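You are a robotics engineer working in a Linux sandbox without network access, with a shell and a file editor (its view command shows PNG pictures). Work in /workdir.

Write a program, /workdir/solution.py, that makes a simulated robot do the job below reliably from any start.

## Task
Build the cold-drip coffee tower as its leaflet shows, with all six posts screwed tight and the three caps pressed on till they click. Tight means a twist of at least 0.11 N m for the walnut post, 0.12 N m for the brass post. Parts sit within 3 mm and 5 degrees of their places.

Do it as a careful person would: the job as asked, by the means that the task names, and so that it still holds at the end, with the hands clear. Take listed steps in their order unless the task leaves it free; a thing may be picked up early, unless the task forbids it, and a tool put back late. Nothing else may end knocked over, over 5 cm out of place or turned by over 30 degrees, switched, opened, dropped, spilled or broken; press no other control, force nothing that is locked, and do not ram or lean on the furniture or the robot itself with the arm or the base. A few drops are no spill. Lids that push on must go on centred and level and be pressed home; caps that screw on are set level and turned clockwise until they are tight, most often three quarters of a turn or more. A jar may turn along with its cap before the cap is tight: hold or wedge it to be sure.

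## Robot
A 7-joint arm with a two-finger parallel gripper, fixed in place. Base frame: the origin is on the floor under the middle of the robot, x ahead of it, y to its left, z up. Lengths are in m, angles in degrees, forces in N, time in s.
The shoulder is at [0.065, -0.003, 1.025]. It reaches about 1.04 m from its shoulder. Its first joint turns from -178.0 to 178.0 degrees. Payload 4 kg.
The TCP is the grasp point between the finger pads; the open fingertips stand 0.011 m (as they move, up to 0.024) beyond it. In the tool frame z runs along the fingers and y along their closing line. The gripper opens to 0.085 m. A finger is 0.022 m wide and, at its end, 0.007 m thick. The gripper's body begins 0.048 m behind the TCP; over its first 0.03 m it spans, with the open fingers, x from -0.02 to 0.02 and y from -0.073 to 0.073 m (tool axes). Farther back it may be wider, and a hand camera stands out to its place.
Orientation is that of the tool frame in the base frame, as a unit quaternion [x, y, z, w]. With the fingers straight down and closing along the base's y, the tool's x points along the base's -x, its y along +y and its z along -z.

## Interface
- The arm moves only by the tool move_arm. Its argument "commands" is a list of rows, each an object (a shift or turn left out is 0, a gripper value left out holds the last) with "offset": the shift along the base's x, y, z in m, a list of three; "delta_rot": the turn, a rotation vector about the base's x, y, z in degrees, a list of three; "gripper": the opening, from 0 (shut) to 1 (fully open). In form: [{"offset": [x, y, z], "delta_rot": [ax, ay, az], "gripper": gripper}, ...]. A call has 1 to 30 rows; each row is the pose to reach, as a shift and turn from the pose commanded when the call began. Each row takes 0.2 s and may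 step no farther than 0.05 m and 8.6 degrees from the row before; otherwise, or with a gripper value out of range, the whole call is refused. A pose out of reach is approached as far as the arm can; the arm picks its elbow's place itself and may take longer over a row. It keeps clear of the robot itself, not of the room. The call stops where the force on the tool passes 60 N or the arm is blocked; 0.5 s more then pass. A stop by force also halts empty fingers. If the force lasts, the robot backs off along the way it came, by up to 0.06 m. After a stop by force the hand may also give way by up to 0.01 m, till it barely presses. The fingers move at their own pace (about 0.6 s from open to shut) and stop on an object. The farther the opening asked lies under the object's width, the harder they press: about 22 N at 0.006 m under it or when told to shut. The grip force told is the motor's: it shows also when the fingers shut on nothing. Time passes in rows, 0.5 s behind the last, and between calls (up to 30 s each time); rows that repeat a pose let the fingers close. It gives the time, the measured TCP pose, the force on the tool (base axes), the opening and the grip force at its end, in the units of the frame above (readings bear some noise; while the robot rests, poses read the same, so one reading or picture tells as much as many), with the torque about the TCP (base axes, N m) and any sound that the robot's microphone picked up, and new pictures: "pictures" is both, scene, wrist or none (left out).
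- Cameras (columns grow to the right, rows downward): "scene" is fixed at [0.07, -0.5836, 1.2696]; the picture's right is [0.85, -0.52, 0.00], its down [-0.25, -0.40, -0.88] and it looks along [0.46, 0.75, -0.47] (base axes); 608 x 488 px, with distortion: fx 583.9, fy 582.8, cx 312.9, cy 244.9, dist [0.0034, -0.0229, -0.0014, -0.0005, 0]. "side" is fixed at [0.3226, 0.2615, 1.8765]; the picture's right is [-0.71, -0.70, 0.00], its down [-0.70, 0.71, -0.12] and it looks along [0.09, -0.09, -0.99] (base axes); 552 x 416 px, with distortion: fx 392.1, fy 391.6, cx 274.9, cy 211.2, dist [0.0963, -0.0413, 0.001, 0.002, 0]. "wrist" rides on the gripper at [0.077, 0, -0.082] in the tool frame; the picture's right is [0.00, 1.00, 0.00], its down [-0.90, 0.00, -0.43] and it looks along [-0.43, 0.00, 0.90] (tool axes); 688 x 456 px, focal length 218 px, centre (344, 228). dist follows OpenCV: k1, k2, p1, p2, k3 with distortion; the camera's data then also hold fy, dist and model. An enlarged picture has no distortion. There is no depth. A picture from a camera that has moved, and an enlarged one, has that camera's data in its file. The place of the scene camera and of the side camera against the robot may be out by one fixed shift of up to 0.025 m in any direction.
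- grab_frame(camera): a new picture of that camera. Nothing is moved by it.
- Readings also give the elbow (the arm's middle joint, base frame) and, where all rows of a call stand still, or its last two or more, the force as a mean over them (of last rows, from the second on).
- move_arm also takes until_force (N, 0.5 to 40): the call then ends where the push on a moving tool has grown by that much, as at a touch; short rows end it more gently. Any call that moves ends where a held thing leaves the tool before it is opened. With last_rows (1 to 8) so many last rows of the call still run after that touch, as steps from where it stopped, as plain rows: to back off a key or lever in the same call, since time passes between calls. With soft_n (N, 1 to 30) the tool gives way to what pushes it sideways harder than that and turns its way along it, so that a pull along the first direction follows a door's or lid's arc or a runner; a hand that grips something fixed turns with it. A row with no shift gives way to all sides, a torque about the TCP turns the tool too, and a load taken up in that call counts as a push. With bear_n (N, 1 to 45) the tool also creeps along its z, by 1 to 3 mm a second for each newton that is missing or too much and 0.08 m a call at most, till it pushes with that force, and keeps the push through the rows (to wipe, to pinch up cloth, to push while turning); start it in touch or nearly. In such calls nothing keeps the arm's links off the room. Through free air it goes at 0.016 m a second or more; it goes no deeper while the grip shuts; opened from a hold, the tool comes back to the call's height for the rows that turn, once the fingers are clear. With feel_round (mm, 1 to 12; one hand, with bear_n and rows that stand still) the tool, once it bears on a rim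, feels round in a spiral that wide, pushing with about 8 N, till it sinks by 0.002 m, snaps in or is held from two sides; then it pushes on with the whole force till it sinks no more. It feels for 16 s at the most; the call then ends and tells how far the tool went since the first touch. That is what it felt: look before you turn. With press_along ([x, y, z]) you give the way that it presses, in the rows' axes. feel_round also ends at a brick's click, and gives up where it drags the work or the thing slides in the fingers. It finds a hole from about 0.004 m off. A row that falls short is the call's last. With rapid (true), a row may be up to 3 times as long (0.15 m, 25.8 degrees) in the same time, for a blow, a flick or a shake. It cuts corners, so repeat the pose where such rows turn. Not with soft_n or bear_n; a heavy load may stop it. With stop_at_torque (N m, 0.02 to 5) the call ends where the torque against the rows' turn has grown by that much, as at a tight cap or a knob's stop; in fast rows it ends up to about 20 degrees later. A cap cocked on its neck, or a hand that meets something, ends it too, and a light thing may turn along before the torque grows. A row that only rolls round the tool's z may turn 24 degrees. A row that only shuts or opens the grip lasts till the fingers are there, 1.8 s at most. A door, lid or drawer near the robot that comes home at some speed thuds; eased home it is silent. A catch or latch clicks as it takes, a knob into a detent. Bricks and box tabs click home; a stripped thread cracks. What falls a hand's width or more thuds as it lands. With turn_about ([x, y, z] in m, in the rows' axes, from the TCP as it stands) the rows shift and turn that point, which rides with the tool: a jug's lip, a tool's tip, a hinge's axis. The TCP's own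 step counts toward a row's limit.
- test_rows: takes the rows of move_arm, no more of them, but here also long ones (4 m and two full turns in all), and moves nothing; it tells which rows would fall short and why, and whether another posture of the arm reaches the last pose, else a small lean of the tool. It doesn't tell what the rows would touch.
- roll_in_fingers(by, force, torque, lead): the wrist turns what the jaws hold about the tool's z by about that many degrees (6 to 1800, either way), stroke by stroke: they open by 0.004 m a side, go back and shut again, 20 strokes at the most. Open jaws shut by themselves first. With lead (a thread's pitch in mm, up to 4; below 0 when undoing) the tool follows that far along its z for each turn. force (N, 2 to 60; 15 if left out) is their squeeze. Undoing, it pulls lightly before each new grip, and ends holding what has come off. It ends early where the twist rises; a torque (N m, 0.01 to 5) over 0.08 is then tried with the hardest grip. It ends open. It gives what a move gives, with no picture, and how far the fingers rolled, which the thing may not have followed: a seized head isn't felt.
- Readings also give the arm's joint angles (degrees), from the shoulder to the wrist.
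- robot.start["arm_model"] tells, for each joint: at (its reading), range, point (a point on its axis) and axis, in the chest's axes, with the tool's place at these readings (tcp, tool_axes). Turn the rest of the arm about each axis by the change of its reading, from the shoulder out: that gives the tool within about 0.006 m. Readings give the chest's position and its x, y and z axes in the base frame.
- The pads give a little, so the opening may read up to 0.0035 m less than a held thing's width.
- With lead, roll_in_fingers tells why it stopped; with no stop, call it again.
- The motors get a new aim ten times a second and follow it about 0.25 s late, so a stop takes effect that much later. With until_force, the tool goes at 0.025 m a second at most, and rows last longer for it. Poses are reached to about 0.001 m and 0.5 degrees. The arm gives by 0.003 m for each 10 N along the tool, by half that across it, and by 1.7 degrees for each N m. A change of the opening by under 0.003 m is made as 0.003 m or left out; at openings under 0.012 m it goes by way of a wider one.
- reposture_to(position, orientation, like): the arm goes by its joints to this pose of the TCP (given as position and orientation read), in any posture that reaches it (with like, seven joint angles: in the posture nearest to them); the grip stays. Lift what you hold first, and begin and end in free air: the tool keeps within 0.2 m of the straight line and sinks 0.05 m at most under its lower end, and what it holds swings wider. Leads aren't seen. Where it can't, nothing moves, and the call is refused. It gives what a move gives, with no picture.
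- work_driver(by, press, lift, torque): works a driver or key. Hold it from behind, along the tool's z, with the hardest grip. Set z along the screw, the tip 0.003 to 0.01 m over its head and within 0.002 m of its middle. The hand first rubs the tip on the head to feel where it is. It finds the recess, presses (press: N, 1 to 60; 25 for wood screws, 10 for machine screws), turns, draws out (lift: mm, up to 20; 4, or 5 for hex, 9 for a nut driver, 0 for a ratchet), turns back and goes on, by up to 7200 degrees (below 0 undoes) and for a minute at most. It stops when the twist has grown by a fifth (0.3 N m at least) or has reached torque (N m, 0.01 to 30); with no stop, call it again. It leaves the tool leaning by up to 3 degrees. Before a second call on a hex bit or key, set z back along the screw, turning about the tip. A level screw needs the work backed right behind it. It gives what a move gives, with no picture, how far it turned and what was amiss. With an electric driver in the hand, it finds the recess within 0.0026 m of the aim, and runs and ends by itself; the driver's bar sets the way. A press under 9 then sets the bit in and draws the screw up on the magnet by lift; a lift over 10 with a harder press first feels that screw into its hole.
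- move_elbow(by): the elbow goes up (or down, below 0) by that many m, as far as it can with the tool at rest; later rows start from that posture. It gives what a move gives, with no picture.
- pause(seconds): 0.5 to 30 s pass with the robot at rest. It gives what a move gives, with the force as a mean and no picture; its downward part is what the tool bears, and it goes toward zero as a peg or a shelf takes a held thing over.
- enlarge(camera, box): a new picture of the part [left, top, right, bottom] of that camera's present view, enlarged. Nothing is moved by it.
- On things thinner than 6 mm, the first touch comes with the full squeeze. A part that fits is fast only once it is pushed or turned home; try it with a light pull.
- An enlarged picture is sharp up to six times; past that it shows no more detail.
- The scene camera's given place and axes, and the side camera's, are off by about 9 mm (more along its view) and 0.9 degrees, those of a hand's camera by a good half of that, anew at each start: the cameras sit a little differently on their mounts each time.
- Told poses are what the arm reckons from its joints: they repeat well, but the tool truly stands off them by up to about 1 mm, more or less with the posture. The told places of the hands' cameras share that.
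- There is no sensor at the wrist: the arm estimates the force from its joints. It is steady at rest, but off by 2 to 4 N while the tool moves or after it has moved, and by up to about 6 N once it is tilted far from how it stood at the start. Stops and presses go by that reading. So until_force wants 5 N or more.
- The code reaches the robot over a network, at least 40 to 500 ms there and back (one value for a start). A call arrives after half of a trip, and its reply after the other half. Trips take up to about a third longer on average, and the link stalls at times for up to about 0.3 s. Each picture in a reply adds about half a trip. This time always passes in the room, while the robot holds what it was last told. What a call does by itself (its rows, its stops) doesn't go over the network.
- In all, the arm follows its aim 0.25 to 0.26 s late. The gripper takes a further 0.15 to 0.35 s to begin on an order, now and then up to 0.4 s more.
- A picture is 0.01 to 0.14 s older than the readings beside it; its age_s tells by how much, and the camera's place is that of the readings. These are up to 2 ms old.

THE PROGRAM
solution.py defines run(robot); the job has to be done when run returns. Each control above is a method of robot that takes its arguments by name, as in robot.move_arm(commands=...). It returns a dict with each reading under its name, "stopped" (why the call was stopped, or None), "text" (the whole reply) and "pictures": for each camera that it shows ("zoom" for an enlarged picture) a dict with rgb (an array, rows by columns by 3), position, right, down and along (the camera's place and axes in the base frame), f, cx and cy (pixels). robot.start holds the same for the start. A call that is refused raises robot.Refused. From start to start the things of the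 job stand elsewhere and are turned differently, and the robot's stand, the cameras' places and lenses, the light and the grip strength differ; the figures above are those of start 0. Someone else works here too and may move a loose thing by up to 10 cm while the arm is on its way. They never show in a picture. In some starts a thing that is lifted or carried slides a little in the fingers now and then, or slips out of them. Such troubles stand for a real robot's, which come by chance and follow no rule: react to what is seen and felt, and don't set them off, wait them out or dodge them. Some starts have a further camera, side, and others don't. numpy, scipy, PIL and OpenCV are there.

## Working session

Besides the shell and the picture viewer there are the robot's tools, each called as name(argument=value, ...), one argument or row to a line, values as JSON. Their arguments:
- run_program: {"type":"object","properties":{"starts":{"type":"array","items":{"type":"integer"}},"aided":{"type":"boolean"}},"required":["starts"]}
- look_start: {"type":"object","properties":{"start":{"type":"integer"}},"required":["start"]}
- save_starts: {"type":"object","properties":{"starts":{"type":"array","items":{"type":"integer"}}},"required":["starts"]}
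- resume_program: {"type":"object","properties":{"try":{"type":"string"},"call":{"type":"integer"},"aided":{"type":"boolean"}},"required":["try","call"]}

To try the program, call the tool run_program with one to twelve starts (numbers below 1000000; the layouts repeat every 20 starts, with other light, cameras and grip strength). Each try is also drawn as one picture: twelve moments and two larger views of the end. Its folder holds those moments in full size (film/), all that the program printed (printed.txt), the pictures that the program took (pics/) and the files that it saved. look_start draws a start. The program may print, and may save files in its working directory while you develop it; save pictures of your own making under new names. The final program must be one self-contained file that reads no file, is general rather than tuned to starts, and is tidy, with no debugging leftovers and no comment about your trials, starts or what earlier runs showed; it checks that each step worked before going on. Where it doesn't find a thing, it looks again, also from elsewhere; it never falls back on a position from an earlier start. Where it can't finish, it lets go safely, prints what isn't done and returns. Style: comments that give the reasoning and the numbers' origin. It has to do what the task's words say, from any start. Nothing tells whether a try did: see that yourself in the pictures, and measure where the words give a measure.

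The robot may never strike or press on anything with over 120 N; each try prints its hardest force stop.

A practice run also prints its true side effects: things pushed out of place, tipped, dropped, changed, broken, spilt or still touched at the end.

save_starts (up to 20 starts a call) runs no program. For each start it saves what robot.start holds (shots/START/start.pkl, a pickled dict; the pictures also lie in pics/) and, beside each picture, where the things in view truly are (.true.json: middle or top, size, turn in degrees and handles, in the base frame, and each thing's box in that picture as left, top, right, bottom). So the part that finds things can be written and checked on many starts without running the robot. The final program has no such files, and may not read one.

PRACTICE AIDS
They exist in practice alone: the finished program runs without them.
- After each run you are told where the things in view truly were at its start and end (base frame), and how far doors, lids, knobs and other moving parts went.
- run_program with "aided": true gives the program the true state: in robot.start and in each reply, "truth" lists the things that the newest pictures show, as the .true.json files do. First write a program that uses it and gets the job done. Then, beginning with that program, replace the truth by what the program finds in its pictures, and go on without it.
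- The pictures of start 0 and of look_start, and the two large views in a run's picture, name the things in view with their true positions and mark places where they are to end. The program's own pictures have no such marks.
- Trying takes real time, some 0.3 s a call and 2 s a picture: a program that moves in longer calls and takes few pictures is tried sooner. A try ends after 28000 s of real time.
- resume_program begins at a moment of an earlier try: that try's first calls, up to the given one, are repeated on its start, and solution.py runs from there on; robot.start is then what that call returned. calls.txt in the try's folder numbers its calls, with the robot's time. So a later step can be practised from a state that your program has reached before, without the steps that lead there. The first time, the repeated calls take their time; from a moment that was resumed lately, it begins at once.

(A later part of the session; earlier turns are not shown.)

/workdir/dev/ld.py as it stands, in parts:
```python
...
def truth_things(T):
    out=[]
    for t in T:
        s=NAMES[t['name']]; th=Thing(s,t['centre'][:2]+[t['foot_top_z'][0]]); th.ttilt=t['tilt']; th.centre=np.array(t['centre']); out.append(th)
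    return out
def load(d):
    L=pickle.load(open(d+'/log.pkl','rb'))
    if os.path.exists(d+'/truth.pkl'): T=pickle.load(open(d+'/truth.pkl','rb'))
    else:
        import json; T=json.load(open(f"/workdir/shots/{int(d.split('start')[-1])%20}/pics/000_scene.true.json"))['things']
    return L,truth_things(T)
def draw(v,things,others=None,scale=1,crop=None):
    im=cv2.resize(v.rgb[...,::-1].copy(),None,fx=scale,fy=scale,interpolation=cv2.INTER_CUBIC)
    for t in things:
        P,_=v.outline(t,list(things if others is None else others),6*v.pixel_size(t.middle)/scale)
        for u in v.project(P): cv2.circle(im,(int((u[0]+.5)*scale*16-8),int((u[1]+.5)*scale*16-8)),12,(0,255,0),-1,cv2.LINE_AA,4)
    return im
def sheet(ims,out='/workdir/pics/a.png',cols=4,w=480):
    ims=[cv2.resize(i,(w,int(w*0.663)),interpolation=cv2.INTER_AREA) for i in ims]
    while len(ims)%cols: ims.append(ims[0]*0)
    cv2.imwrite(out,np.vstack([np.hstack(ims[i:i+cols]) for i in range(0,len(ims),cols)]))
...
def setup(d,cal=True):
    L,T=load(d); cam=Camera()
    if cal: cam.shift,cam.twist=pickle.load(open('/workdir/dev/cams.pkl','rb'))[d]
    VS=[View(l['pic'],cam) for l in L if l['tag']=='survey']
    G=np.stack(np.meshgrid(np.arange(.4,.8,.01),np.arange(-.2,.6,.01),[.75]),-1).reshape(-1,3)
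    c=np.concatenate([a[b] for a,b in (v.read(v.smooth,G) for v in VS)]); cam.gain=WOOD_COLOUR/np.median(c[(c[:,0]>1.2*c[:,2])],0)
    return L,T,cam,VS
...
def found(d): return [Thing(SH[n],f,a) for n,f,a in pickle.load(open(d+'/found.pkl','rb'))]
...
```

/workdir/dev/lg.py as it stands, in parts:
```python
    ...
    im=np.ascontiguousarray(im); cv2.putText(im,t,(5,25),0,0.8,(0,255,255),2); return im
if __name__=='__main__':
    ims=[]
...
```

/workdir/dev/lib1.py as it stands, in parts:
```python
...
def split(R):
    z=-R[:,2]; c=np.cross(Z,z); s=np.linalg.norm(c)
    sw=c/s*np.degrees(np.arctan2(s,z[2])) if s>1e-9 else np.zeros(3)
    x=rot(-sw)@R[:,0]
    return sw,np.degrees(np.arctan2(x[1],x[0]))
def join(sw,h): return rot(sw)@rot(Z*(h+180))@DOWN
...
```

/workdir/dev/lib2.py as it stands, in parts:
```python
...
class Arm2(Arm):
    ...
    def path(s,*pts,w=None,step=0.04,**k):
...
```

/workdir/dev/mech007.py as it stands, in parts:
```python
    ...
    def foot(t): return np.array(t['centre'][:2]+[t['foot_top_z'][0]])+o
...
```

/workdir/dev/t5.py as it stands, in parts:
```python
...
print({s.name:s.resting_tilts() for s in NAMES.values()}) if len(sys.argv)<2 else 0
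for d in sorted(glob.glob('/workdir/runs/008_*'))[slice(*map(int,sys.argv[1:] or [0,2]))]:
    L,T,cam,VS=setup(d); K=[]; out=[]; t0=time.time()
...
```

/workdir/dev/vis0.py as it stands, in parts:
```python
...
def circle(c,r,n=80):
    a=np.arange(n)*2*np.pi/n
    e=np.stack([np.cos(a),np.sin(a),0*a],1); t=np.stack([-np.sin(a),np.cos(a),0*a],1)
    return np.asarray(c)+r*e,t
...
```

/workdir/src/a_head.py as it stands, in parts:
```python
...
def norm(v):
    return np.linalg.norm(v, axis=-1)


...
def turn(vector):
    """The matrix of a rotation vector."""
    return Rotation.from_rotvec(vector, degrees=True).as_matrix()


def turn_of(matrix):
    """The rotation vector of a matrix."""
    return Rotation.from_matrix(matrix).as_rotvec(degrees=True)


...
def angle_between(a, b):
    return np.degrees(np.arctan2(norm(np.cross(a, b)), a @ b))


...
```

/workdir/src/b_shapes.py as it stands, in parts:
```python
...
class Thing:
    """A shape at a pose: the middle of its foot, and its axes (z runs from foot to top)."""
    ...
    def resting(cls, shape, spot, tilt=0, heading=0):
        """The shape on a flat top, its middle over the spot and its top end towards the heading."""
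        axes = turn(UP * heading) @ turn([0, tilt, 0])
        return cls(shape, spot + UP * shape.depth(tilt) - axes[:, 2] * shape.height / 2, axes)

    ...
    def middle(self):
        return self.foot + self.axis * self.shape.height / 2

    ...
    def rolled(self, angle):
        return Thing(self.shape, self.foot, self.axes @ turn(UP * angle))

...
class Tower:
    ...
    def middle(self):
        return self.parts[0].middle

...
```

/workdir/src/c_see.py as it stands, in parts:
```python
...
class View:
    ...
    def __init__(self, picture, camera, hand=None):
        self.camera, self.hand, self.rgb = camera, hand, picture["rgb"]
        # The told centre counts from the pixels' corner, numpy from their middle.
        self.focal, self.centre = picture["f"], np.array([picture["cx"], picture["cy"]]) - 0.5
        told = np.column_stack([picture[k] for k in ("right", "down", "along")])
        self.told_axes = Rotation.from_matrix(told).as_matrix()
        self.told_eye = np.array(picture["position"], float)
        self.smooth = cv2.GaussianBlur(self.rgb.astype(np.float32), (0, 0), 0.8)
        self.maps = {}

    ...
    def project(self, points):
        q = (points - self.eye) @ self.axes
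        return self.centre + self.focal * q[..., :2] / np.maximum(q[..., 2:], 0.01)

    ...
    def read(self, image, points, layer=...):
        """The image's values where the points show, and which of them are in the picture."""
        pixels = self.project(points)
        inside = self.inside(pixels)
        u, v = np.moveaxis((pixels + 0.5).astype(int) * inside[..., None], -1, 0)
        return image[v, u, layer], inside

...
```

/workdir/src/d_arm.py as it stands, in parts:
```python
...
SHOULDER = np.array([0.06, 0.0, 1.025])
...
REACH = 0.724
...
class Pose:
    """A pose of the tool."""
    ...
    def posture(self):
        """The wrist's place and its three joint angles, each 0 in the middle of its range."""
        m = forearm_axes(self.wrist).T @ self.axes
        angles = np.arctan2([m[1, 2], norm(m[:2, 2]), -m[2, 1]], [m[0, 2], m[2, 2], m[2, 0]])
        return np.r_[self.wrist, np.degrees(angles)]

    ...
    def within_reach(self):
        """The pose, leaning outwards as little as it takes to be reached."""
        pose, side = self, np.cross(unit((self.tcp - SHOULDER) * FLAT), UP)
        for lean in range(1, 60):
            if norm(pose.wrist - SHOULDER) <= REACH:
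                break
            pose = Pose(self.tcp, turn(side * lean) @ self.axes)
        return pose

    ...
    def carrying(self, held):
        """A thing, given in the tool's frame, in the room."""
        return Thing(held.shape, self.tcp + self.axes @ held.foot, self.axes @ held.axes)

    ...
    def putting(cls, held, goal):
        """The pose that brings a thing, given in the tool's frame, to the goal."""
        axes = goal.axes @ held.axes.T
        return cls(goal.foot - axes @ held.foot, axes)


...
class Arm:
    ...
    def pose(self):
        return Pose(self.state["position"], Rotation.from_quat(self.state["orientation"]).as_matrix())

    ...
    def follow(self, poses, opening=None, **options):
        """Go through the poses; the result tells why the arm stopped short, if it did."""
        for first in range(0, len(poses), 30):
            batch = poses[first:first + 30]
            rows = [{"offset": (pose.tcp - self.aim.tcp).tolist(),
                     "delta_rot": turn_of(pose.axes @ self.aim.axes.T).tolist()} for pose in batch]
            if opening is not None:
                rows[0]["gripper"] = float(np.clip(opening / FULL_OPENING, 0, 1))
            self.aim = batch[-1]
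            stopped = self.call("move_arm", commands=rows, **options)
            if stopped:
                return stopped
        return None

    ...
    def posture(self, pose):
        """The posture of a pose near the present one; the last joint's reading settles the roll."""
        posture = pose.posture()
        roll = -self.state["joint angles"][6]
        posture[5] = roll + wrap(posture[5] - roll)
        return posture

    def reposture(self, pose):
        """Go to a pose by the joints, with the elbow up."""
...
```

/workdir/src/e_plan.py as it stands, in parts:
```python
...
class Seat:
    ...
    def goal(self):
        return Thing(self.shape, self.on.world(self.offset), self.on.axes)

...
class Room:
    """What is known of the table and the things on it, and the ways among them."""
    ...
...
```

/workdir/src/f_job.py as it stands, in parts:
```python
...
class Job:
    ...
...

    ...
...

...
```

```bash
        raise Trouble("there is no clear way for the arm")

    def column_gaps(self, poses, opening, points):
        """The least gaps of the fingers and of the rest at the poses and over the first and last."""
        top = points[:, 2].max(where=norm((points - poses[0].tcp) * FLAT) < 0.2, initial=0) + HOVER
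        least = np.ones(2)
        for pose in poses + column(poses[0], top)[1:] + column(poses[-1], top)[1:]:
            least = np.minimum(least, Hand(pose, opening).gaps(points, self.table + TRAY))
            if least.min() < MM:
                break
        return least

    def station_cost(self, pose, held, rise, points):
        """What speaks against gripping or letting go at a pose, from which the part goes up by `rise`."""
        back = backed(pose, held)
        if not (lean_cost(pose) < 10 and pose.reachable() and pose.shifted(UP * rise).reachable()
                and back.within_reach().reachable()):
            return np.inf
        way = [pose] + [step.within_reach() for step in straight(pose, back, 0.025)]
        fingers, rest = self.column_gaps(way, GRIPS[held.shape].opening, points)
        if fingers < 1.5 * MM or rest < 4 * MM:
            return np.inf
        swivel, _, roll = pose.posture()[3:]
        return (lean_cost(pose) + (swivel / 90) ** 2 + (roll / 120) ** 2
                + (4 * MM / fingers) ** 2 + (10 * MM / rest) ** 2)

    def placing(self, held, seat, points):
        """The cost and the roll of the best way to put a held part into a seat."""
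        return min((self.station_cost(Pose.putting(held, seat.goal.rolled(roll)), held,
                                      seat.entry + 5 * MM, points), roll) for roll in rolls(seat.goal))

    def picks(self, thing, seat):
        """The ways to take a thing so that it can stand as the seat has it, the plainest first:
        each is a cost so far, the thing's roll and the thing in the tool's frame."""
        shape, grip, goal = thing.shape, GRIPS[thing.shape], seat.goal
        floor = thing.bottom + 2 * MM
        if shape is SHELF and thing.bottom > self.table + TRAY + RAILS / 2:
            floor -= RAILS
        own, ways = Thing(shape, np.zeros(3)), []
        for lean, heading in itertools.product(range(-156, 157, 6), (-30, 150) if shape.trio else (0,)):
            for roll in rolls(thing):
                rolled = thing.rolled(roll)
                axes = Pose.pointing(np.zeros(3), heading, lean).axes
                ups = [up for up in (goal.rolled(r).axes[2] for r in rolls(goal)[:2]) if up @ axes[:, 2] < -0.45]
                if ups and rolled.axes[2] @ axes[:, 2] < -0.45:         # the fingers point downwards
                    floors = [(rolled.axes[2], floor - thing.foot[2]),
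                              (ups[0], goal.bottom - goal.foot[2] + MM if seat.on_table else grip.low)]
                    # Held by its middle, a part that is turned over does not swing in the fingers.
                    height = grip.band.mean() if seat.on_table else grip.low
                    held, bearing = hold(shape, heading, lean, height, floors)
                    if bearing >= 4:
                        ways.append((15 / bearing, roll, held))
        return sorted(ways, key=lambda way: way[0] + lean_cost(Pose.putting(way[2], thing.rolled(way[1]))))

    def plan(self, thing, seats):
        """How to bring a thing to the first of the seats that can be served, or None.

        The result is the thing's roll, the thing in the tool's frame, the seat and the roll there."""
        around, others = self.obstacles(), self.obstacles(but=thing)
        picks = self.picks(thing, seats[0]) if seats else []

        @functools.cache
        def picking(index):
            _, roll, held = picks[index]
            pose, width = Pose.putting(held, thing.rolled(roll)), GRIPS[thing.shape].width
            fingers, rest = Hand(pose, width + 3 * MM).gaps(thing.skin(), 0)
            if fingers < 0.3 * MM or rest < 2 * MM:     # closed, it would bear on the wrong place
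                return np.inf
            missed = sum(norm(miss.tcp - pose.tcp) < 0.03 and abs(miss.axes[:, 1] @ pose.axes[:, 1]) > 0.8
                         and angle_between(miss.way, pose.way) < 25 for miss in self.misses)
            return self.station_cost(pose, held, 15 * MM, around) + 20 * missed

        for seat in seats:
            least, best, placings = np.inf, None, {}
            for index, (cost, roll, held) in enumerate(picks):
                if cost + lean_cost(Pose.putting(held, thing.rolled(roll))) > least:
                    break
                if cost + picking(index) < least:
                    key = tuple(np.round(np.r_[held.foot / MM, held.axes.ravel() * 50]))
                    if key not in placings:
                        placings[key] = self.placing(held, seat, others)
                    total = cost + picking(index) + placings[key][0]
                    if total < least:
                        least, best = total, (roll, held, seat, placings[key][1])
            if best:
                return best
        return None

    def viewpoints(self, thing, lens):
        """Two poses from which the camera sees a thing closely, from sides well apart."""
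        points, others = self.obstacles(), [other for other in self.things() if other is not thing]
        outward = heading_of(thing.middle - SHOULDER)
        for rise in np.arange(0.05, 0.4, 0.06) + thing.shape.size / 2:
            options = []
            for spin in (60, -60, 30, -30, 90, -90, 0, 130, -130):
                pose = Pose.pointing(thing.middle + UP * rise, outward + spin).within_reach()
                eye = pose.tcp + pose.axes @ lens
                if (pose.reachable() and self.column_gaps([pose], FULL_OPENING, points).min() > 10 * MM
                        and not any(other.hides(thing.middle[None], eye)[0] for other in others)):
                    options.append((pose, eye))
            for (one, eye1), (two, eye2) in itertools.combinations(options, 2):
                if norm(eye1 - eye2) > 0.1:
                    return one, two
        raise Trouble(f"the camera cannot get at the {thing.shape.name}")

    def bare_spots(self, views, shape):
        """Spots of bare table with room for a part and the fingers, the handiest first."""
        spots = self.spots()
        spots = spots[(spots[:, 2] == self.table) & (norm(spots - SHOULDER) < 0.82)][::23]
        ring = np.concatenate([share * level(np.arange(0, 360, 20)) for share in (0.3, 0.65, 1)])
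        discs = spots[:, None] + ring * (shape.size / 2 + 0.035)
        wood, seen = np.zeros((2, *discs.shape[:2]))
        for view in views:
            values, inside = view.read(view.paint_map("wood"), discs)
            wood, seen = wood + values * inside, seen + inside
        # The table's edge or a tray would show as a few points that are not wood in any view.
        spots = spots[np.sort(wood / (seen + 0.1), 1)[:, 1] > 0.25]
        points = self.obstacles()[::10]
        free = np.array([norm((points - spot) * FLAT).min() for spot in spots])
        cost = 0.1 / free + np.abs(norm((spots - SHOULDER) * FLAT) - 0.58) / 0.15
        chosen = []
        for index in np.argsort(cost):
            if free[index] > shape.size / 2 + 0.03 and all(norm(spots[index] - c) > 0.05 for c in chosen):
                chosen.append(spots[index])
        return chosen[:8]
E
cat > f_job.py <<'E'

# ---------------------------------------------------------------------------- the job

# The leaflet's steps: the part, what takes it, and in mm the height of its foot over that one's,
# how deep it goes in, and how high it rides before it is screwed or pressed home.
LEAFLET = [(BEAKER, BASE, 22, 4, 0), (LID, BEAKER, 63, 7, 0), *[(WALNUT_POST, BASE, 22, 12, 4)] * 3,
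           (SHELF, BASE, 130, 22.5, 0), (CUP, SHELF, -15, 25, 0), (SCREEN, CUP, 5, 65, 0),
           *[(BRASS_POST, BASE, 140, 12.5, 4)] * 3, (SHELF, BASE, 245, 18, 0),
           *[(CAP, BASE, 255, 8, 2.5)] * 3, (JAR, SHELF, -30, 40, 0), (JAR_LID, JAR, 88, 7, 0)]
# The plainest are looked for first, so that they are not taken for others.
SEARCH_ORDER = [SHELF, JAR, BEAKER, LID, CUP, SCREEN, JAR_LID, BRASS_POST, WALNUT_POST, CAP]
# Distance and heading from the shoulder, and lean, of views that together cover the table in
# reach at least twice.  They take the picture's upper part, which the fingers leave free.
OVERVIEW = [(0.47, 50, 10), (0.6, 55, 15), (0.6, 36, 15), (0.6, 18, 26), (0.6, 8, 15),
            (0.6, -12, 15), (0.47, -25, 10), (0.47, 0, 10), (0.47, 25, 10)]
OVERVIEW_BOX = (156, 10, 532, 259)
SEEN, SURE = 0.22, 0.42     # matches: a true part's is mostly over the second, a false one's under the first
PITCH, TWIST = 1.25, 0.15   # the posts' M8 thread in mm, and N m: a quarter over the task's twist
ATTEMPTS = 6


class Job:
    def __init__(self, robot):
        self.arm, self.camera, self.room = Arm(robot), Camera(), Room()
        self.held, self.views, self.surveys = None, [], 0
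        self.refuted = []           # things that a closer look did not bear out
        self.done = 0

    # ------------------------------------------------------------------------ moving

    def travel(self, pose, opening=None):
        arm = self.arm
        widest = max(arm.opening, opening or 0)
        arm.glide(self.room.route(arm.aim, pose, widest, self.held, arm.posture), opening)
        if self.held and arm.opening < GRIPS[self.held.shape].width - 7.5 * MM:
            raise Dropped("the fingers are empty")

    def lookout(self, distance=0.47, heading=25, lean=10):
        return Pose.pointing(SHOULDER * FLAT + distance * level(heading) + UP * (self.room.table + 0.45),
                             heading, lean).within_reach()

    # ------------------------------------------------------------------------ looking

    def overview(self):
        """Pictures of the whole table, each time from somewhat other places."""
        shift = wrap(5 * self.surveys, 13)
        self.surveys += 1
        self.views = []
        for distance, heading, lean in OVERVIEW:
            self.travel(self.lookout(distance, heading + shift, lean))
            self.views.append(self.arm.picture(OVERVIEW_BOX, self.camera))
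        spots = self.room.spots()[::50]
        colours = np.concatenate([values[inside] for values, inside in
                                  (view.read(view.smooth, spots) for view in self.views)])
        red, green, blue = colours.T
        if self.surveys == 1:
            self.camera.gain = WOOD_COLOUR / np.median(colours[(red > 1.2 * blue) & (green < 1.6 * blue)], 0)

    def close_up(self, *things, margin=8 * MM):
        points = np.concatenate([thing.skin() for thing in things])
        return self.arm.close_up(np.concatenate([points + shift for shift in margin * np.r_[np.eye(3), -np.eye(3)]]),
                                 self.camera)

    def calibrate(self):
        """Find the camera's place on its mount, and the table's height, from a shelf's sharp circles."""
        self.arm.reposture(self.lookout(*OVERVIEW[0]))
        self.overview()
        spots = self.room.spots()
        spots = spots[spots[:, 2] == spots[:, 2].max()]
        # Till then the views do not agree, so each is searched by itself.
        shelves = [shelf for view in self.views for score, shelf in search([view], SHELF, 2, spots, [])
                   if score > SURE]
        if not shelves:
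            raise Trouble("no shelf is to be seen")
        shelf, views = min(shelves, key=lambda shelf: norm(shelf.foot - SHOULDER)), []
        outward = heading_of(shelf.foot - SHOULDER)
        # Turns of the hand tell the camera's shift, and its travel tells the camera's turn.
        for spin, lean, back, side in ((0, 35, 0.07, 0), (80, 10, 0.03, 0.07),
                                       (0, -15, 0, -0.07), (-80, 10, 0.03, 0.07)):
            heading = outward + spin
            tcp = shelf.foot + 0.15 * UP - back * level(heading) + side * level(heading + 90)
            self.travel(Pose.pointing(tcp, heading, lean).within_reach())
            views.append(self.close_up(shelf, margin=15 * MM))
        fit(views, {shelf: freedom(10, 0, 5)}, start=12, calibrate=True)
        fit(views + self.views, {shelf: freedom(3, 0, 3)}, start=1.5, calibrate=True)
        if edge_match(views, shelf) < SURE:
            self.camera = Camera()
            raise Trouble("the camera could not be calibrated")
        self.room.table = shelf.foot[2] - TRAY - RAILS

    def rest(self, views, thing):
        """Where a fit comes near a way of lying flat, that is how the thing lies."""
        tilt = min(thing.shape.tilts, key=lambda tilt: abs(tilt - thing.tilt))
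        spot = self.room.support(thing)
        if abs(tilt - thing.tilt) > 4 or abs(spot[2] - thing.bottom) > 3 * MM:
            return False
        thing.move(0, swing(thing.axis, Thing.resting(thing.shape, spot, tilt, heading_of(thing.axis)).axis))
        thing.move(UP * (spot[2] - thing.bottom), np.zeros(3))
        fit(views, {thing: freedom((2, 2, 0), 0, 2)}, self.room.things(), start=2)
        return True

    def find_tower(self):
        room, tower = self.room, self.room.tower
        if tower.parts:
            fit(self.views, {tower: freedom((3, 3, 0), 0, 2)}, room.loose, start=4)
            if edge_match(self.views, tower, room.loose) > SURE:
                return
        spots = room.spots()
        for score, base in search(self.views, BASE, 1, spots[spots[:, 2] == room.table], []):
            if score > SEEN:
                tower.parts = tower.parts or [Thing(BASE, base.foot * FLAT + UP * room.table)]
                yaw = wrap(heading_of(base.axes[:, 0]) - heading_of(tower.parts[0].axes[:, 0]), 120)
                tower.move((base.middle - tower.middle) * FLAT, UP * yaw)
                return
        raise Trouble("the base is not to be seen")

    def find(self, shape, count):
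        """Look for parts of a shape: upright first, and fallen over if that leaves doubt."""
        def doubted(score, thing):
            return score * 0.7 ** sum(other.shape is shape and norm(other.middle - thing.middle) < 0.01
                                      for other in self.refuted), thing

        room, found = self.room, []
        for tilts in ((0,), shape.tilts[1:]):
            if tilts and sum(score > SURE for score, _ in found) < count:
                found += itertools.starmap(doubted, search(self.views, shape, count + 1, room.spots(),
                                                           room.things(), tilts))
        for score, thing in sorted(found, key=lambda pair: -pair[0]):
            if count and score > SEEN and not overlaps(thing, room.things()):
                room.loose.append(thing)
                count -= 1

    def survey(self):
        """Bring all that is known of the table up to date, from the latest overview."""
        room = self.room
        room.board = max(room.board, find_board(self.views, room.table), key=len)
        self.find_tower()
        room.loose = [thing for thing in room.loose if settle(self.views, thing, room.things()) > SURE]
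        for shape in SEARCH_ORDER:
            missing = (sum(step[0] is shape for step in LEAFLET)
                       - sum(thing.shape is shape for thing in room.things() + [self.held] * bool(self.held)))
            if missing > 0:
                self.find(shape, missing)

    def confirm(self, views, thing):
        if match(views, thing, self.room.things()) < SEEN:
            self.room.loose.remove(thing)
            self.refuted.append(thing)
            raise Trouble(f"the {thing.shape.name} is not where it was seen")

    def inspect(self, thing):
        """Tell how a thing lies from two close views, trying all the ways in which it could."""
        views, others = [], [other for other in self.room.things() if other is not thing]
        for pose in self.room.viewpoints(thing, self.arm.lens):
            self.travel(pose, GRIPS[thing.shape].opening)
            views.append(self.close_up(thing, margin=12 * MM))
        trials = [thing.shifted()] + resting_poses(thing.shape, self.room.support(thing), thing.shape.tilts)
        best = max(trials, key=lambda trial: settle(views, trial, others))
        thing.foot, thing.axes = best.foot, best.axes
        self.rest(views, thing)
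        self.confirm(views, thing)

    # ------------------------------------------------------------------------ handling

    def pick(self, thing, held):
        arm, room, grip = self.arm, self.room, GRIPS[thing.shape]
        self.travel(backed(Pose.putting(held, thing), held).within_reach(), grip.opening)
        views = [self.close_up(thing)]
        fit(views, {thing: freedom((3, 3, 0.3), 0.3, 2)}, room.things(), start=4)
        self.confirm(views, thing)
        pose = Pose.putting(held, thing)
        back = backed(pose, held).within_reach()
        blocked = arm.touch([step.within_reach() for step in straight(back, pose, 5 * MM)], 8)
        if not blocked:
            arm.grip(grip.width - 9 * MM)
        # The pads give by up to 3.5 mm, and by more where only their tips bear.
        if blocked or not -6.5 * MM < arm.opening - grip.width < 2.5 * MM:
            room.misses.append(pose)
            arm.grip(grip.opening)
            arm.glide([back])
            raise Trouble(f"the fingers did not get hold of the {thing.shape.name}")
        room.loose.remove(thing)
        self.held = arm.pose.holding(thing)
        self.held.foot[1] = held.foot[1]            # the closing fingers centre it
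        arm.glide(straight(arm.aim, pose.shifted(15 * MM * UP), 5 * MM))

    def sight(self, seat, slides):
        """Measure in one picture how the part sits in the fingers and where its seat is, so that
        the camera's errors cancel.  The part may have slid down by one of the `slides`."""
        pose, room, tower = self.arm.pose, self.room, self.room.tower
        part = pose.carrying(self.held)
        views = [self.close_up(part, seat.goal, seat.goal.shifted(-0.02 * UP), margin=12 * MM)]
        trials = [part.shifted(-UP * slide) for slide in slides]
        for trial in trials:
            fit(views, {trial: freedom((1.5, 0.3, 1.5), (0.7, 2), 1, pose.axes)}, room.things(), start=2.5)
        scores = [edge_match(views, trial, room.things()) - slide for trial, slide in zip(trials, slides)]
        part = trials[np.argmax(scores)]
        self.held = pose.holding(part)
        if not seat.on_table:
            fit(views, {tower: freedom((2, 2, 0.3), 0, 1)}, [part] + room.loose, start=3)
            if edge_match(views, tower, [part] + room.loose) < SEEN:
                raise Trouble("the tower is not where it was seen")
            if seat.on.shape is not BASE:           # it has some play in its own seat
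                fit(views, {seat.on: freedom((0.5, 0.5, 0))}, [part] + room.things(), start=1)

    def lower(self, seat, roll):
        """Carry the held part over its seat and let it down till it rests there."""
        arm = self.arm

        def over(height):
            return Pose.putting(self.held, seat.goal.rolled(roll).shifted(UP * height))

        def shortfall():
            return arm.pose.carrying(self.held).middle[2] - seat.goal.middle[2] - seat.rest

        self.travel(over(seat.entry + HOVER).within_reach())
        for attempt in range(3):
            self.sight(seat, np.arange(0, 25, 4) * MM)
            arm.glide([over(seat.entry + 5 * MM).within_reach()] * 2)
            self.sight(seat, [0])
            # The press of 10 N seats the lids; short rows keep it from overshooting.
            way = straight(over(seat.entry + 5 * MM), over(seat.rest - 8 * MM), 2 * MM)
            touched = arm.touch([pose.within_reach() for pose in way], 10)
            if touched and attempt and shortfall() > 2.5 * MM and not seat.on_table:
                arm.follow([arm.aim] * 2, bear_n=10, feel_round=3, press_along=[0, 0, -1])
            if touched and shortfall() < (5 if seat.on_table else 2.5) * MM:
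                return
            arm.glide(column(arm.aim, over(seat.entry + HOVER).tcp[2]))
        raise Trouble(f"the {seat.shape.name} does not go into its place")

    def release(self):
        arm, held = self.arm, self.held
        part = arm.pose.carrying(held)
        self.room.loose.append(part)
        self.held = None
        arm.grip(GRIPS[part.shape].opening)
        arm.glide([pose.within_reach() for pose in straight(arm.aim, backed(arm.aim, held), 0.02)])
        return part

    def transfer(self, thing, plan):
        roll, held, seat, final_roll = plan
        thing.axes = thing.rolled(roll).axes
        self.pick(thing, held)
        try:
            self.lower(seat, final_roll)
        except Dropped:
            self.room.loose.append(seat.goal)       # it may have dropped in; the survey will tell
            raise
        return self.release()

    def table_seats(self, shape, tilt):
        """Seats on the bare table.  A part laid across the arm's line can be stood up from there."""
        return [Seat(shape, Thing.resting(shape, spot, tilt, heading_of(spot - SHOULDER) + side))
                for spot in self.room.bare_spots(self.views, shape) for side in ((110, -110) if tilt else (0,))]

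    def set_aside(self):
        """Put down what the fingers hold, as nearly upright as the grip allows."""
        shape, points = self.held.shape, self.room.obstacles()
        for tilt in shape.tilts:
            for seat in self.table_seats(shape, tilt):
                cost, roll = self.room.placing(self.held, seat, points)
                if cost < np.inf:
                    self.lower(seat, roll)
                    self.release()
                    return
        raise Trouble(f"there is no room to put the {shape.name} down")

    def bring(self, seat, closely):
        """Bring a part to its seat.  One that lies badly is first turned on the bare table."""
        room, shape = self.room, seat.shape
        parts = [thing for thing in room.loose if thing.shape is shape]
        if not parts:
            raise Trouble(f"no {shape.name} is to be seen")
        # The nearest is the least hemmed in; one that has resisted comes last.
        thing = min(parts, key=lambda part: norm(part.middle - SHOULDER)
                    + sum(norm(miss.tcp - part.middle) < shape.size for miss in room.misses))
        for _ in range(4):
            if closely or shape is CAP or not self.rest(self.views, thing) or thing.tilt > 1:
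                self.inspect(thing)
            plan = thing.tilt < 20 and room.plan(thing, [seat])
            if plan:
                return self.transfer(thing, plan)
            lying = min(shape.tilts, key=lambda tilt: abs(tilt - 90))
            plan = room.plan(thing, self.table_seats(shape, 0)) or room.plan(thing, self.table_seats(shape, lying))
            if not plan:
                break
            thing, closely = self.transfer(thing, plan), True
        raise Trouble(f"the hand cannot get at the {shape.name}")

    def accept(self, part, seat):
        """Check by sight that a part sits in its seat; from then on it belongs to the tower."""
        room, goal = self.room, seat.goal
        views = [self.close_up(part, goal.shifted(-0.02 * UP))]
        fit(views, {part: freedom(1.5, 2, 2)}, room.things(), start=2.5)
        if match(views, part, room.things()) < SEEN or not seat.holds(part):
            raise Trouble(f"the {part.shape.name} does not sit in its place")
        part.foot, part.axes = goal.foot, goal.axes
        room.loose.remove(part)
        room.tower.parts.append(part)
        if not seat.rest:                           # all but posts and caps have some play
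            fit(views, {part: freedom((0.8, 0.8, 0), 0, 1)}, room.things(), start=1.5)

    def screw(self, post):
        arm, grip = self.arm, GRIPS[post.shape]
        pose = Pose.pointing(post.foot + UP * (grip.low + 4 * MM + fingertip(grip.width)),
                             heading_of(post.foot - SHOULDER))
        back = backed(pose, pose.holding(post)).within_reach()
        self.travel(back, grip.opening)
        if arm.touch([step.within_reach() for step in straight(back, pose, 5 * MM)], 8):
            raise Trouble("something is in the way over the post")
        for _ in range(4):                          # the thread takes three turns, a call makes two and a half
            stopped = arm.call("roll_in_fingers", by=1800, lead=PITCH, torque=TWIST)
            if stopped:
                break
        arm.grip(grip.opening)
        arm.glide(column(arm.aim, back.tcp[2]))
        arm.raise_elbow()
        if not stopped or "torque asked" not in stopped:
            raise Trouble(f"the {post.shape.name} did not come tight: {stopped}")

    def press(self, cap):
        """Press a cap home with the shut fingertips; it clicks at about 18 N."""
        arm, top = self.arm, cap.foot + UP * CAP.height
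        above = Pose.pointing(top + UP * (HOVER + fingertip(0)), heading_of(top - SHOULDER)).within_reach()
        pose = Pose(top - fingertip(0) * above.way, above.axes)
        self.travel(pose.shifted(8 * MM * UP), 0)
        snaps = arm.snaps
        arm.touch(straight(arm.aim, pose.shifted(-12 * MM * UP), MM), 26)
        home = arm.pose.tcp[2] - pose.tcp[2] < MM
        arm.glide([pose.shifted(HOVER * UP).within_reach()])
        if arm.snaps == snaps and not home:
            raise Trouble("the cap did not click")

    # ------------------------------------------------------------------------ the whole

    def seat(self, number):
        """The seat of the leaflet's step.  The far stud comes first, so nothing is carried over a post."""
        shape, taker, height, entry, rest = LEAFLET[number]
        on = [part for part in self.room.tower.parts[:number + 1] if part.shape is taker][-1]
        offset = UP * height * MM
        if rest:
            taken = [part.foot for part in self.room.tower.parts[:number + 1] if part.shape is shape]
            free = [stud for stud in offset + POST_CIRCLE * level(np.arange(3) * 120)
                    if all(norm(on.world(stud) - foot) > 0.03 for foot in taken)]
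            offset = max(free, key=lambda stud: norm(on.world(stud) - SHOULDER))
        return Seat(shape, on, offset, entry * MM, rest * MM)

    def step(self, number, closely):
        room, seat = self.room, self.seat(number)
        if len(room.tower.parts) == number + 1:
            seated = [thing for thing in room.loose if seat.holds(thing)]
            if seated:
                self.inspect(seated[0])
            self.accept(seated[0] if seated else self.bring(seat, closely), seat)
        if seat.shape is CAP:
            self.press(room.tower.parts[-1])
        elif seat.rest:
            self.screw(room.tower.parts[-1])

    def recover(self):
        """Empty the hand and look at everything afresh."""
        self.arm.raise_elbow()
        if self.held:
            self.set_aside()
        self.overview()
        self.survey()

    def persist(self, action, afresh):
        """Try an action, which is told whether it has failed before, till it works."""
        for attempt in range(ATTEMPTS):
            try:
                if attempt:
                    afresh()
                return action(attempt > 0)
            except Trouble as trouble:
                print(f"  {trouble}")
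                if isinstance(trouble, Dropped):
                    self.held = None
        raise Trouble(f"{ATTEMPTS} attempts have failed")

    def build(self):
        self.persist(lambda _: (self.calibrate(), self.survey()), lambda: None)
        for number, (shape, *_) in enumerate(LEAFLET):
            self.persist(functools.partial(self.step, number), self.recover)
            self.done += 1
            print(f"Step {self.done} of {len(LEAFLET)} is done: {shape.name}.")

    def finish(self):
        """Leave the hand empty and well clear."""
        try:
            if self.held:
                self.set_aside()
            self.travel(self.lookout())
        except Trouble as trouble:
            print(f"  {trouble}")


def run(robot):
    job = Job(robot)
    try:
        job.build()
        print("The tower is built.")
    except Trouble as trouble:
        print(f"Giving up, as {trouble}.  Not done:", ", ".join(step[0].name for step in LEAFLET[job.done:]))
    job.finish()
E
python - <<'E'
s=open('/workdir/src/d_arm.py').read()
s=s.replace('''    def touch(self, pose, force, step=3 * MM):
        """Go straight to the pose, but only till something pushes back; tells whether it did."""
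        return bool(self.follow(straight(self.aim, pose, step), until_force=force))
''','''    def touch(self, poses, force):
        """Go through the poses, but only till something pushes back; tells whether it did."""
        return bool(self.follow(straight(self.aim, poses[0]) + poses[1:], until_force=force))
''')
open('/workdir/src/d_arm.py','w').write(s)
E
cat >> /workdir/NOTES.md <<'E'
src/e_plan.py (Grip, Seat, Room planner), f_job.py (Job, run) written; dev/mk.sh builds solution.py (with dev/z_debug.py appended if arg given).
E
```

```text
(no output)
```

```bash
cd /workdir/dev && cat > mock.py <<'E'
from ld import *
import json, builtins
class Ref(Exception): pass
class Robot:
    Refused=Ref
    def __init__(s):
        s.start=pickle.load(open('/workdir/shots/0/start.pkl','rb')); s.p=np.array(s.start['position']); s.R=Rotation.from_quat(s.start['orientation']).as_matrix(); s.w=0.085; s.t=0; s.job=None; s.rows=0; s.calls=0; s.pics=0; s.worst=0
    def reply(s,stop=None,**k):
        po=Pose(s.p,s.R).posture(); s.calls+=1
        return dict(position=s.p.tolist(),orientation=Rotation.from_matrix(s.R).as_quat().tolist(),width=s.w,stopped=stop,**{'joint angles':[0,0,0,0,-po[3],po[4],-po[5]]},**k)
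    def move_arm(s,commands,until_force=None,**k):
        assert 1<=len(commands)<=30
        p0,R0=s.p,s.R; s.t+=.7
        for r in commands:
            p=p0+r['offset']; R=turn(r['delta_rot'])@R0
            assert norm(p-s.p)<=.05 and norm(turn_of(R@s.R.T))<=8.6,(norm(p-s.p),norm(turn_of(R@s.R.T)))
            s.p,s.R=p,R; s.t+=.2; s.rows+=1
            P=Pose(p,R); po=P.posture()
            if norm(P.wrist-SHOULDER)>REACH+.004 or not 10<po[4]<119 or abs(po[5])>170: print('   out of range',po,norm(P.wrist-SHOULDER))
            if 'gripper' in r:
                w=r['gripper']*.085
                s.w=w+.008 if len(commands)==1 and w<s.w-.015 else w
            if until_force==10:
                if P.carrying(s.job.held).middle[2]<s.seat.goal.middle[2]+s.seat.rest+.001: return s.reply('touch')
        return s.reply(heard='snap') if until_force==26 else s.reply()
    def reposture_to(s,position,orientation,like): s.p=np.array(position); s.R=Rotation.from_quat(orientation).as_matrix(); return s.reply()
    def roll_in_fingers(s,**k): return s.reply('rose to the torque asked for')
def layout(n):
    d=[d for d in glob.glob('/workdir/runs/008_*') if int(d.split('start')[-1])%20==n]
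    T=truth_things(json.load(open(f"/workdir/shots/{n}/pics/000_scene.true.json"))['things'])
    VS=[]
    for t in T:
        if t.shape is BASE: t.foot[2]=.75
    B=[t for t in T if t.shape is BASE][0]
    for y in (195,255,315):
        q=B.foot+[-.04,y/1e3,.008]
        if all(norm(t.foot-q)>.01 for t in T): T.append(Thing(BRASS_POST,q))
    if d:
        L,_,cam,VS=setup(d[0])
        T+=[Thing(CAP,np.r_[t.foot[:2],.758 if t.foot[2]>.753 else .75]) for t in found(d[0]) if t.shape is CAP and all(norm(u.middle-t.middle)>.015 for u in T)]
    while sum(t.shape is CAP for t in T)<3:
        T.append(next(Thing(CAP,q) for q in (B.foot+[x,.125,.008] for x in (-.105,-.055,-.005)) if all(norm(t.foot-q)>.025 for t in T)))
    for t in T:
        tt=getattr(t,'ttilt',0)
        if tt>3:
            u=Thing.resting(t.shape,t.centre*FLAT+UP*.75,tt,45 if t.shape is CAP else 90); t.foot,t.axes=u.foot,u.axes
    return B,[t for t in T if t is not B],VS
def dry(n,edit=None,verbose=True):
    B,T,VS=layout(n)
    if edit: edit(B,T)
    g=globals(); g.update(fit=lambda *a,**k:None,match=lambda *a:.7,edge_match=lambda *a:.7,settle=lambda *a:.7)
    r=Robot(); job=Job(r); r.job=job; room=job.room
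    def pic(*a): r.pics+=1
    job.arm.picture=pic; job.views=VS
    def cal():
        job.arm.reposture(job.lookout()); room.loose=T; room.tower.parts=[B]
        room.board=np.array([[B.foot[0]+.22+z*.57,B.foot[1]+y,.75+z] for y in np.arange(-.26,.26,.008) for z in np.arange(0,.27,.008)])
    job.calibrate=cal; job.survey=lambda:None; job.overview=lambda:None
    low=job.lower
    def lower(seat,roll): r.seat=seat; return low(seat,roll)
    job.lower=lower; out=[]; tr=job.transfer
    def transfer(thing,plan):
        roll,held,seat,fr=plan; a=Pose.putting(held,thing.rolled(roll)); b=Pose.putting(held,seat.goal.rolled(fr))
        out.append(f"{thing.shape.name[:3]}{'*' if seat.on_table else ''} {angle_between(a.way,-UP):.0f}/{angle_between(b.way,-UP):.0f} r{a.posture()[5]:.0f}/{b.posture()[5]:.0f}")
        return tr(thing,plan)
    job.transfer=transfer; t0=time.time()
    g['print']=lambda *a:None if str(a[0]).startswith('Step') else builtins.print(*a); g['ATTEMPTS']=1
    try: job.build()
    except Trouble as e: print('FAILED',job.done)
    job.finish()
    print(n,f't={r.t:.0f} calls={r.calls} pics={r.pics} cpu={time.time()-t0:.0f}',' | '.join(out) if verbose else ' | '.join(o for o in out if '*' in o or ' 0/0' not in o))
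    sys.stdout.flush()
import ld
for k,v in list(vars(ld).items()): pass
if __name__=='__main__':
    for n in map(int,sys.argv[1:]): dry(n,verbose=len(sys.argv)<3)
E
sed -i 's/g=globals(); g.update/g=vars(ld); g.update/' mock.py && timeout 500 python mock.py 0
```

```text
0 t=452 calls=203 pics=74 cpu=58 bea 18/18 r-8/-15 | bea 0/0 r28/-7 | wal 0/0 r3/6 | wal 0/0 r7/-60 | wal 0/0 r10/-26 | she 0/0 r37/57 | fil 0/0 r-27/-7 | dri 0/0 r1/-7 | bra 0/0 r-2/6 | bra 0/0 r2/0 | bra 0/0 r-9/4 | she 0/0 r-33/-12 | cap 0/0 r-33/6 | cap 0/0 r-51/0 | cap 0/0 r-6/4 | jar 0/0 r-6/-7 | jar 0/0 r-1/-7
```

```bash
cd /workdir/dev && export OMP_NUM_THREADS=1 OPENBLAS_NUM_THREADS=1; python -m cProfile -s cumtime mock.py 6 | head -45
```

```text
   out of range [  0.51   0.5    1.22 -19.87 121.62 -26.09] 0.6980042670236807
   out of range [  0.51   0.51   1.21 -20.92 124.41 -32.2 ] 0.707863303498182
   out of range [  0.51   0.51   1.21 -20.92 124.41 -32.2 ] 0.7078633034981823
   out of range [  0.51   0.51   1.18 -19.92 120.15 -30.33] 0.7007493234691464
6 t=535 calls=229 pics=84 cpu=56 bea 12/12 r6/9 | bea 0/0 r-44/6 | wal 0/0 r-1/4 | wal 0/0 r3/58 | wal 0/0 r7/-28 | she 0/0 r36/54 | fil 0/0 r-29/6 | dri 0/0 r3/-9 | bra 0/0 r-5/4 | bra 0/0 r-1/-2 | bra 0/0 r3/2 | she 0/0 r-33/-14 | cap* 42/48 r-23/-132 | cap* 36/54 r-56/114 | cap 6/6 r0/5 | cap 0/0 r-38/-2 | cap 6/6 r8/2 | jar 6/6 r7/-9 | jar 0/0 r5/6
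         18017910 function calls (17942184 primitive calls) in 56.696 seconds

   Ordered by: cumulative time

   ncalls  tottime  percall  cumtime  percall filename:lineno(function)
    384/1    0.005    0.000   56.697   56.697 {built-in method builtins.exec}
        1    0.000    0.000   56.697   56.697 mock.py:1(<module>)
        1    0.001    0.001   56.123   56.123 mock.py:48(dry)
        1    0.000    0.000   56.048   56.048 f_job.py:381(build)
       18    0.000    0.000   56.048    3.114 f_job.py:368(persist)
       17    0.000    0.000   56.044    3.297 f_job.py:348(step)
       17    0.005    0.000   55.873    3.287 f_job.py:268(bring)
       20    0.044    0.002   49.500    2.475 e_plan.py:186(plan)
     4733    0.091    0.000   43.231    0.009 e_plan.py:144(station_cost)
     3376    1.069    0.000   39.789    0.012 e_plan.py:134(column_gaps)
    27893   17.088    0.001   37.830    0.001 d_arm.py:131(gaps)
     3192    0.046    0.000   34.971    0.011 e_plan.py:193(picking)
   722849   14.446    0.000   14.446    0.000 {method 'reduce' of 'numpy.ufunc' objects}
   463547    0.449    0.000   10.405    0.000 a_head.py:26(norm)
206013/169361    0.079    0.000   10.180    0.000 {built-in method builtins.min}
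       78    0.001    0.000   10.120    0.130 e_plan.py:158(placing)
     1627    0.016    0.000   10.112    0.006 e_plan.py:160(<genexpr>)
   463547    2.591    0.000    9.894    0.000 _linalg.py:2623(norm)
    65241    0.043    0.000    6.491    0.000 _methods.py:66(_all)
    27893    0.052    0.000    6.486    0.000 {method 'all' of 'numpy.ndarray' objects}
       58    0.002    0.000    4.231    0.073 f_job.py:31(travel)
       19    0.001    0.000    4.062    0.214 mock.py:62(transfer)
       19    0.000    0.000    4.054    0.213 f_job.py:240(transfer)
       20    0.167    0.008    3.969    0.198 e_plan.py:163(picks)
    44265    3.965    0.000    3.965    0.000 d_arm.py:83(local)
    82007    1.183    0.000    3.903    0.000 numeric.py:1556(cross)
       58    0.003    0.000    3.804    0.066 e_plan.py:123(route)
    62441    0.887    0.000    3.757    0.000 d_arm.py:21(forearm_axes)
       19    0.000    0.000    3.168    0.167 mock.py:60(lower)
       19    0.001    0.000    3.168    0.167 f_job.py:206(lower)
    38540    0.209    0.000    2.771    0.000 d_arm.py:68(within_reach)
    42819    0.223    0.000    2.666    0.000 a_head.py:59(angle_between)
     1443    0.004    0.000    2.487    0.002 {built-in method builtins.all}
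   246056    0.654    0.000    2.462    0.000 numeric.py:1482(moveaxis)
     6978    0.128    0.000    2.273    0.000 d_arm.py:163(column)
```

```bash
cd /workdir/dev && python - <<'E'
s=open('/workdir/src/d_arm.py').read()
s=s.replace('''            if norm(pose.wrist - SHOULDER) <= REACH:
                break
''','''            if norm(pose.wrist - SHOULDER) <= REACH and pose.posture()[4] < 113:
                break
''')
open('/workdir/src/d_arm.py','w').write(s)
E
export OMP_NUM_THREADS=1 OPENBLAS_NUM_THREADS=1; (timeout 570 python mock.py 1 8 10 19 12 13 17 3 9 15 > /tmp/a.txt 2>&1 & timeout 570 python mock.py 2 4 5 6 7 11 14 16 18 > /tmp/b.txt 2>&1; wait; cat /tmp/a.txt /tmp/b.txt)
```

```text
1 t=463 calls=205 pics=74 cpu=46 bea 36/36 r12/-122 | bra 6/6 r6/8 | cap 6/6 r-48/2 | jar 6/6 r-6/-4
8 t=462 calls=204 pics=76 cpu=46 bea 3/12 r-33/-6 | cap 6/6 r-42/-5 | cap 6/6 r-58/-11 | jar 6/6 r-41/-4
10 t=464 calls=204 pics=74 cpu=46 bea 36/36 r-4/-123 | cap 48/48 r-116/-115
19 t=463 calls=203 pics=76 cpu=46 bea 11/12 r3/-6 | cap 6/6 r-82/-5 | cap 12/12 r-52/-11 | cap 6/6 r-34/6
  the hand cannot get at the cap
FAILED 14
12 t=388 calls=173 pics=62 cpu=34 bea 6/6 r-4/-3 | cap 6/6 r-38/-4 | cap 6/6 r-55/-10
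13 t=462 calls=204 pics=74 cpu=45 bea 30/30 r8/-115 | cap 6/6 r-45/5
17 t=460 calls=203 pics=74 cpu=45 bea 18/18 r19/-0 | cap 12/12 r87/85 | cap 6/6 r-58/-4 | jar 6/6 r1/16
3 t=461 calls=204 pics=74 cpu=40 bea 18/18 r-26/9 | fil 6/6 r-33/5 | bra 6/6 r-0/1 | cap 6/6 r7/3 | cap 6/6 r-66/-4 | cap 24/24 r-61/-52 | jar 12/12 r5/-12
9 t=454 calls=203 pics=74 cpu=47 bea 12/12 r5/2 | cap 6/6 r118/-0 | cap 6/6 r-38/-3
  the hand cannot get at the cap
FAILED 14
15 t=385 calls=173 pics=62 cpu=37 bea 24/24 r9/42 | cap 6/6 r-58/-9
2 t=471 calls=205 pics=74 cpu=46 bea 30/30 r3/113 | cap 6/6 r-75/4 | cap 12/12 r-57/-2 | cap 6/6 r-51/2 | jar 6/6 r7/-9
4 t=452 calls=202 pics=74 cpu=57 cap 6/6 r-96/-4
5 t=459 calls=204 pics=74 cpu=42 bea 12/12 r-32/-7 | cap 12/12 r-79/-13 | cap 6/6 r-4/6
6 t=534 calls=228 pics=84 cpu=46 bea 12/12 r6/9 | cap* 42/48 r-15/-132 | cap* 36/54 r-56/114 | cap 6/6 r0/5 | cap 6/6 r8/2 | jar 6/6 r7/-9
7 t=457 calls=204 pics=74 cpu=47 bea 18/18 r-9/-10 | cap 18/18 r-26/28
11 t=457 calls=202 pics=74 cpu=52 bea 30/30 r6/113 | cap 12/12 r-4/3 | jar 6/6 r7/-9
14 t=456 calls=202 pics=74 cpu=40 bea 18/18 r-32/6 | wal 6/6 r0/-18 | bra 12/12 r-5/-0 | cap 6/6 r-50/14 | jar 6/6 r-0/3
16 t=466 calls=205 pics=74 cpu=50 bea 30/30 r10/-115 | cap 6/6 r-45/9
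18 t=455 calls=203 pics=74 cpu=50 bea 18/18 r0/8 | cap 6/6 r-20/-3
```

```bash
cd /workdir/dev && cat > /tmp/q.py <<'E'
import sys; sys.path.insert(0,'/workdir/dev')
from mock import *
ims=[]
for n in range(20):
    B,T,VS=layout(n)
    print(n,B.foot[:2],[ (t.shape.name[:3],np.round((t.middle-B.foot)[:2]*1e3).astype(int).tolist()) for t in T if t.shape in (CAP,JAR_LID) and t.bottom<.755], bool(VS))
for n in (6,12,15,10):
    B,T,VS=layout(n); room=Room(); room.loose=T; room.tower.parts=[B]
    if not VS: continue
    S=room.bare_spots(VS,CAP); print(n,np.round(S,2)[:,:2].tolist())
    for v in (VS[1],VS[5]):
        im=draw(v,[t for t in T if t.shape is CAP])
        for i,s in enumerate(S): u=v.project(s).astype(int); cv2.circle(im,tuple(u),30,(0,0,255),2); cv2.putText(im,str(i),tuple(u),0,0.7,(255,255,255),2)
        ims.append(lab(im,str(n)))
sheet(ims,cols=3,w=600)
E
python /tmp/q.py
```

```text
0 [0.52 0.2 ] [('jar', [-123, -401]), ('cap', [152, 78])] False
1 [0.57 0.25] [('cap', [149, -22])] True
2 [0.57 0.2 ] [('cap', [-132, 41])] True
3 [0.62 0.2 ] [] True
4 [0.52 0.1 ] [('cap', [-148, -25])] False
5 [0.62 0.1 ] [] False
6 [0.57 0.2 ] [('cap', [-127, 69])] True
7 [0.62 0.1 ] [('cap', [164, 239])] False
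8 [0.57 0.1 ] [('jar', [191, -14]), ('cap', [153, 139])] True
9 [0.57 0.15] [('cap', [-132, -56])] False
10 [0.62 0.1 ] [('cap', [120, -32])] True
11 [0.57 0.2 ] [('cap', [166, 138])] False
12 [0.52 0.1 ] [('cap', [138, 178])] True
13 [0.52 0.25] [('jar', [-119, -402]), ('cap', [168, 8])] True
14 [0.52 0.3 ] [('jar', [-42, -393]), ('cap', [-122, 65])] False
15 [0.62 0.15] [('cap', [141, 196])] True
16 [0.52 0.25] [('jar', [-125, -421]), ('cap', [-143, 43])] True
17 [0.62 0.15] [('jar', [-111, -403]), ('cap', [-116, -65])] True
18 [0.52 0.15] [('cap', [180, 177])] False
19 [0.57 0.1 ] [('cap', [180, 64])] True
6 [[0.58, -0.26], [0.52, -0.27], [0.65, -0.26], [0.62, -0.22], [0.46, -0.26], [0.7, -0.27], [0.53, -0.22], [0.77, -0.26]]
12 [[0.53, -0.37], [0.46, -0.38], [0.58, -0.36], [0.4, 0.54], [0.53, -0.32], [0.44, 0.56], [0.4, -0.36], [0.72, 0.09]]
15 [[0.53, -0.34], [0.57, -0.3], [0.62, -0.32], [0.49, -0.3], [0.67, -0.3], [0.62, -0.26], [0.53, -0.26], [0.49, 0.59]]
10 [[0.53, -0.37], [0.47, -0.36], [0.58, -0.36], [0.53, -0.32], [0.64, -0.36], [0.6, -0.31], [0.49, 0.56], [0.49, 0.51]]
```

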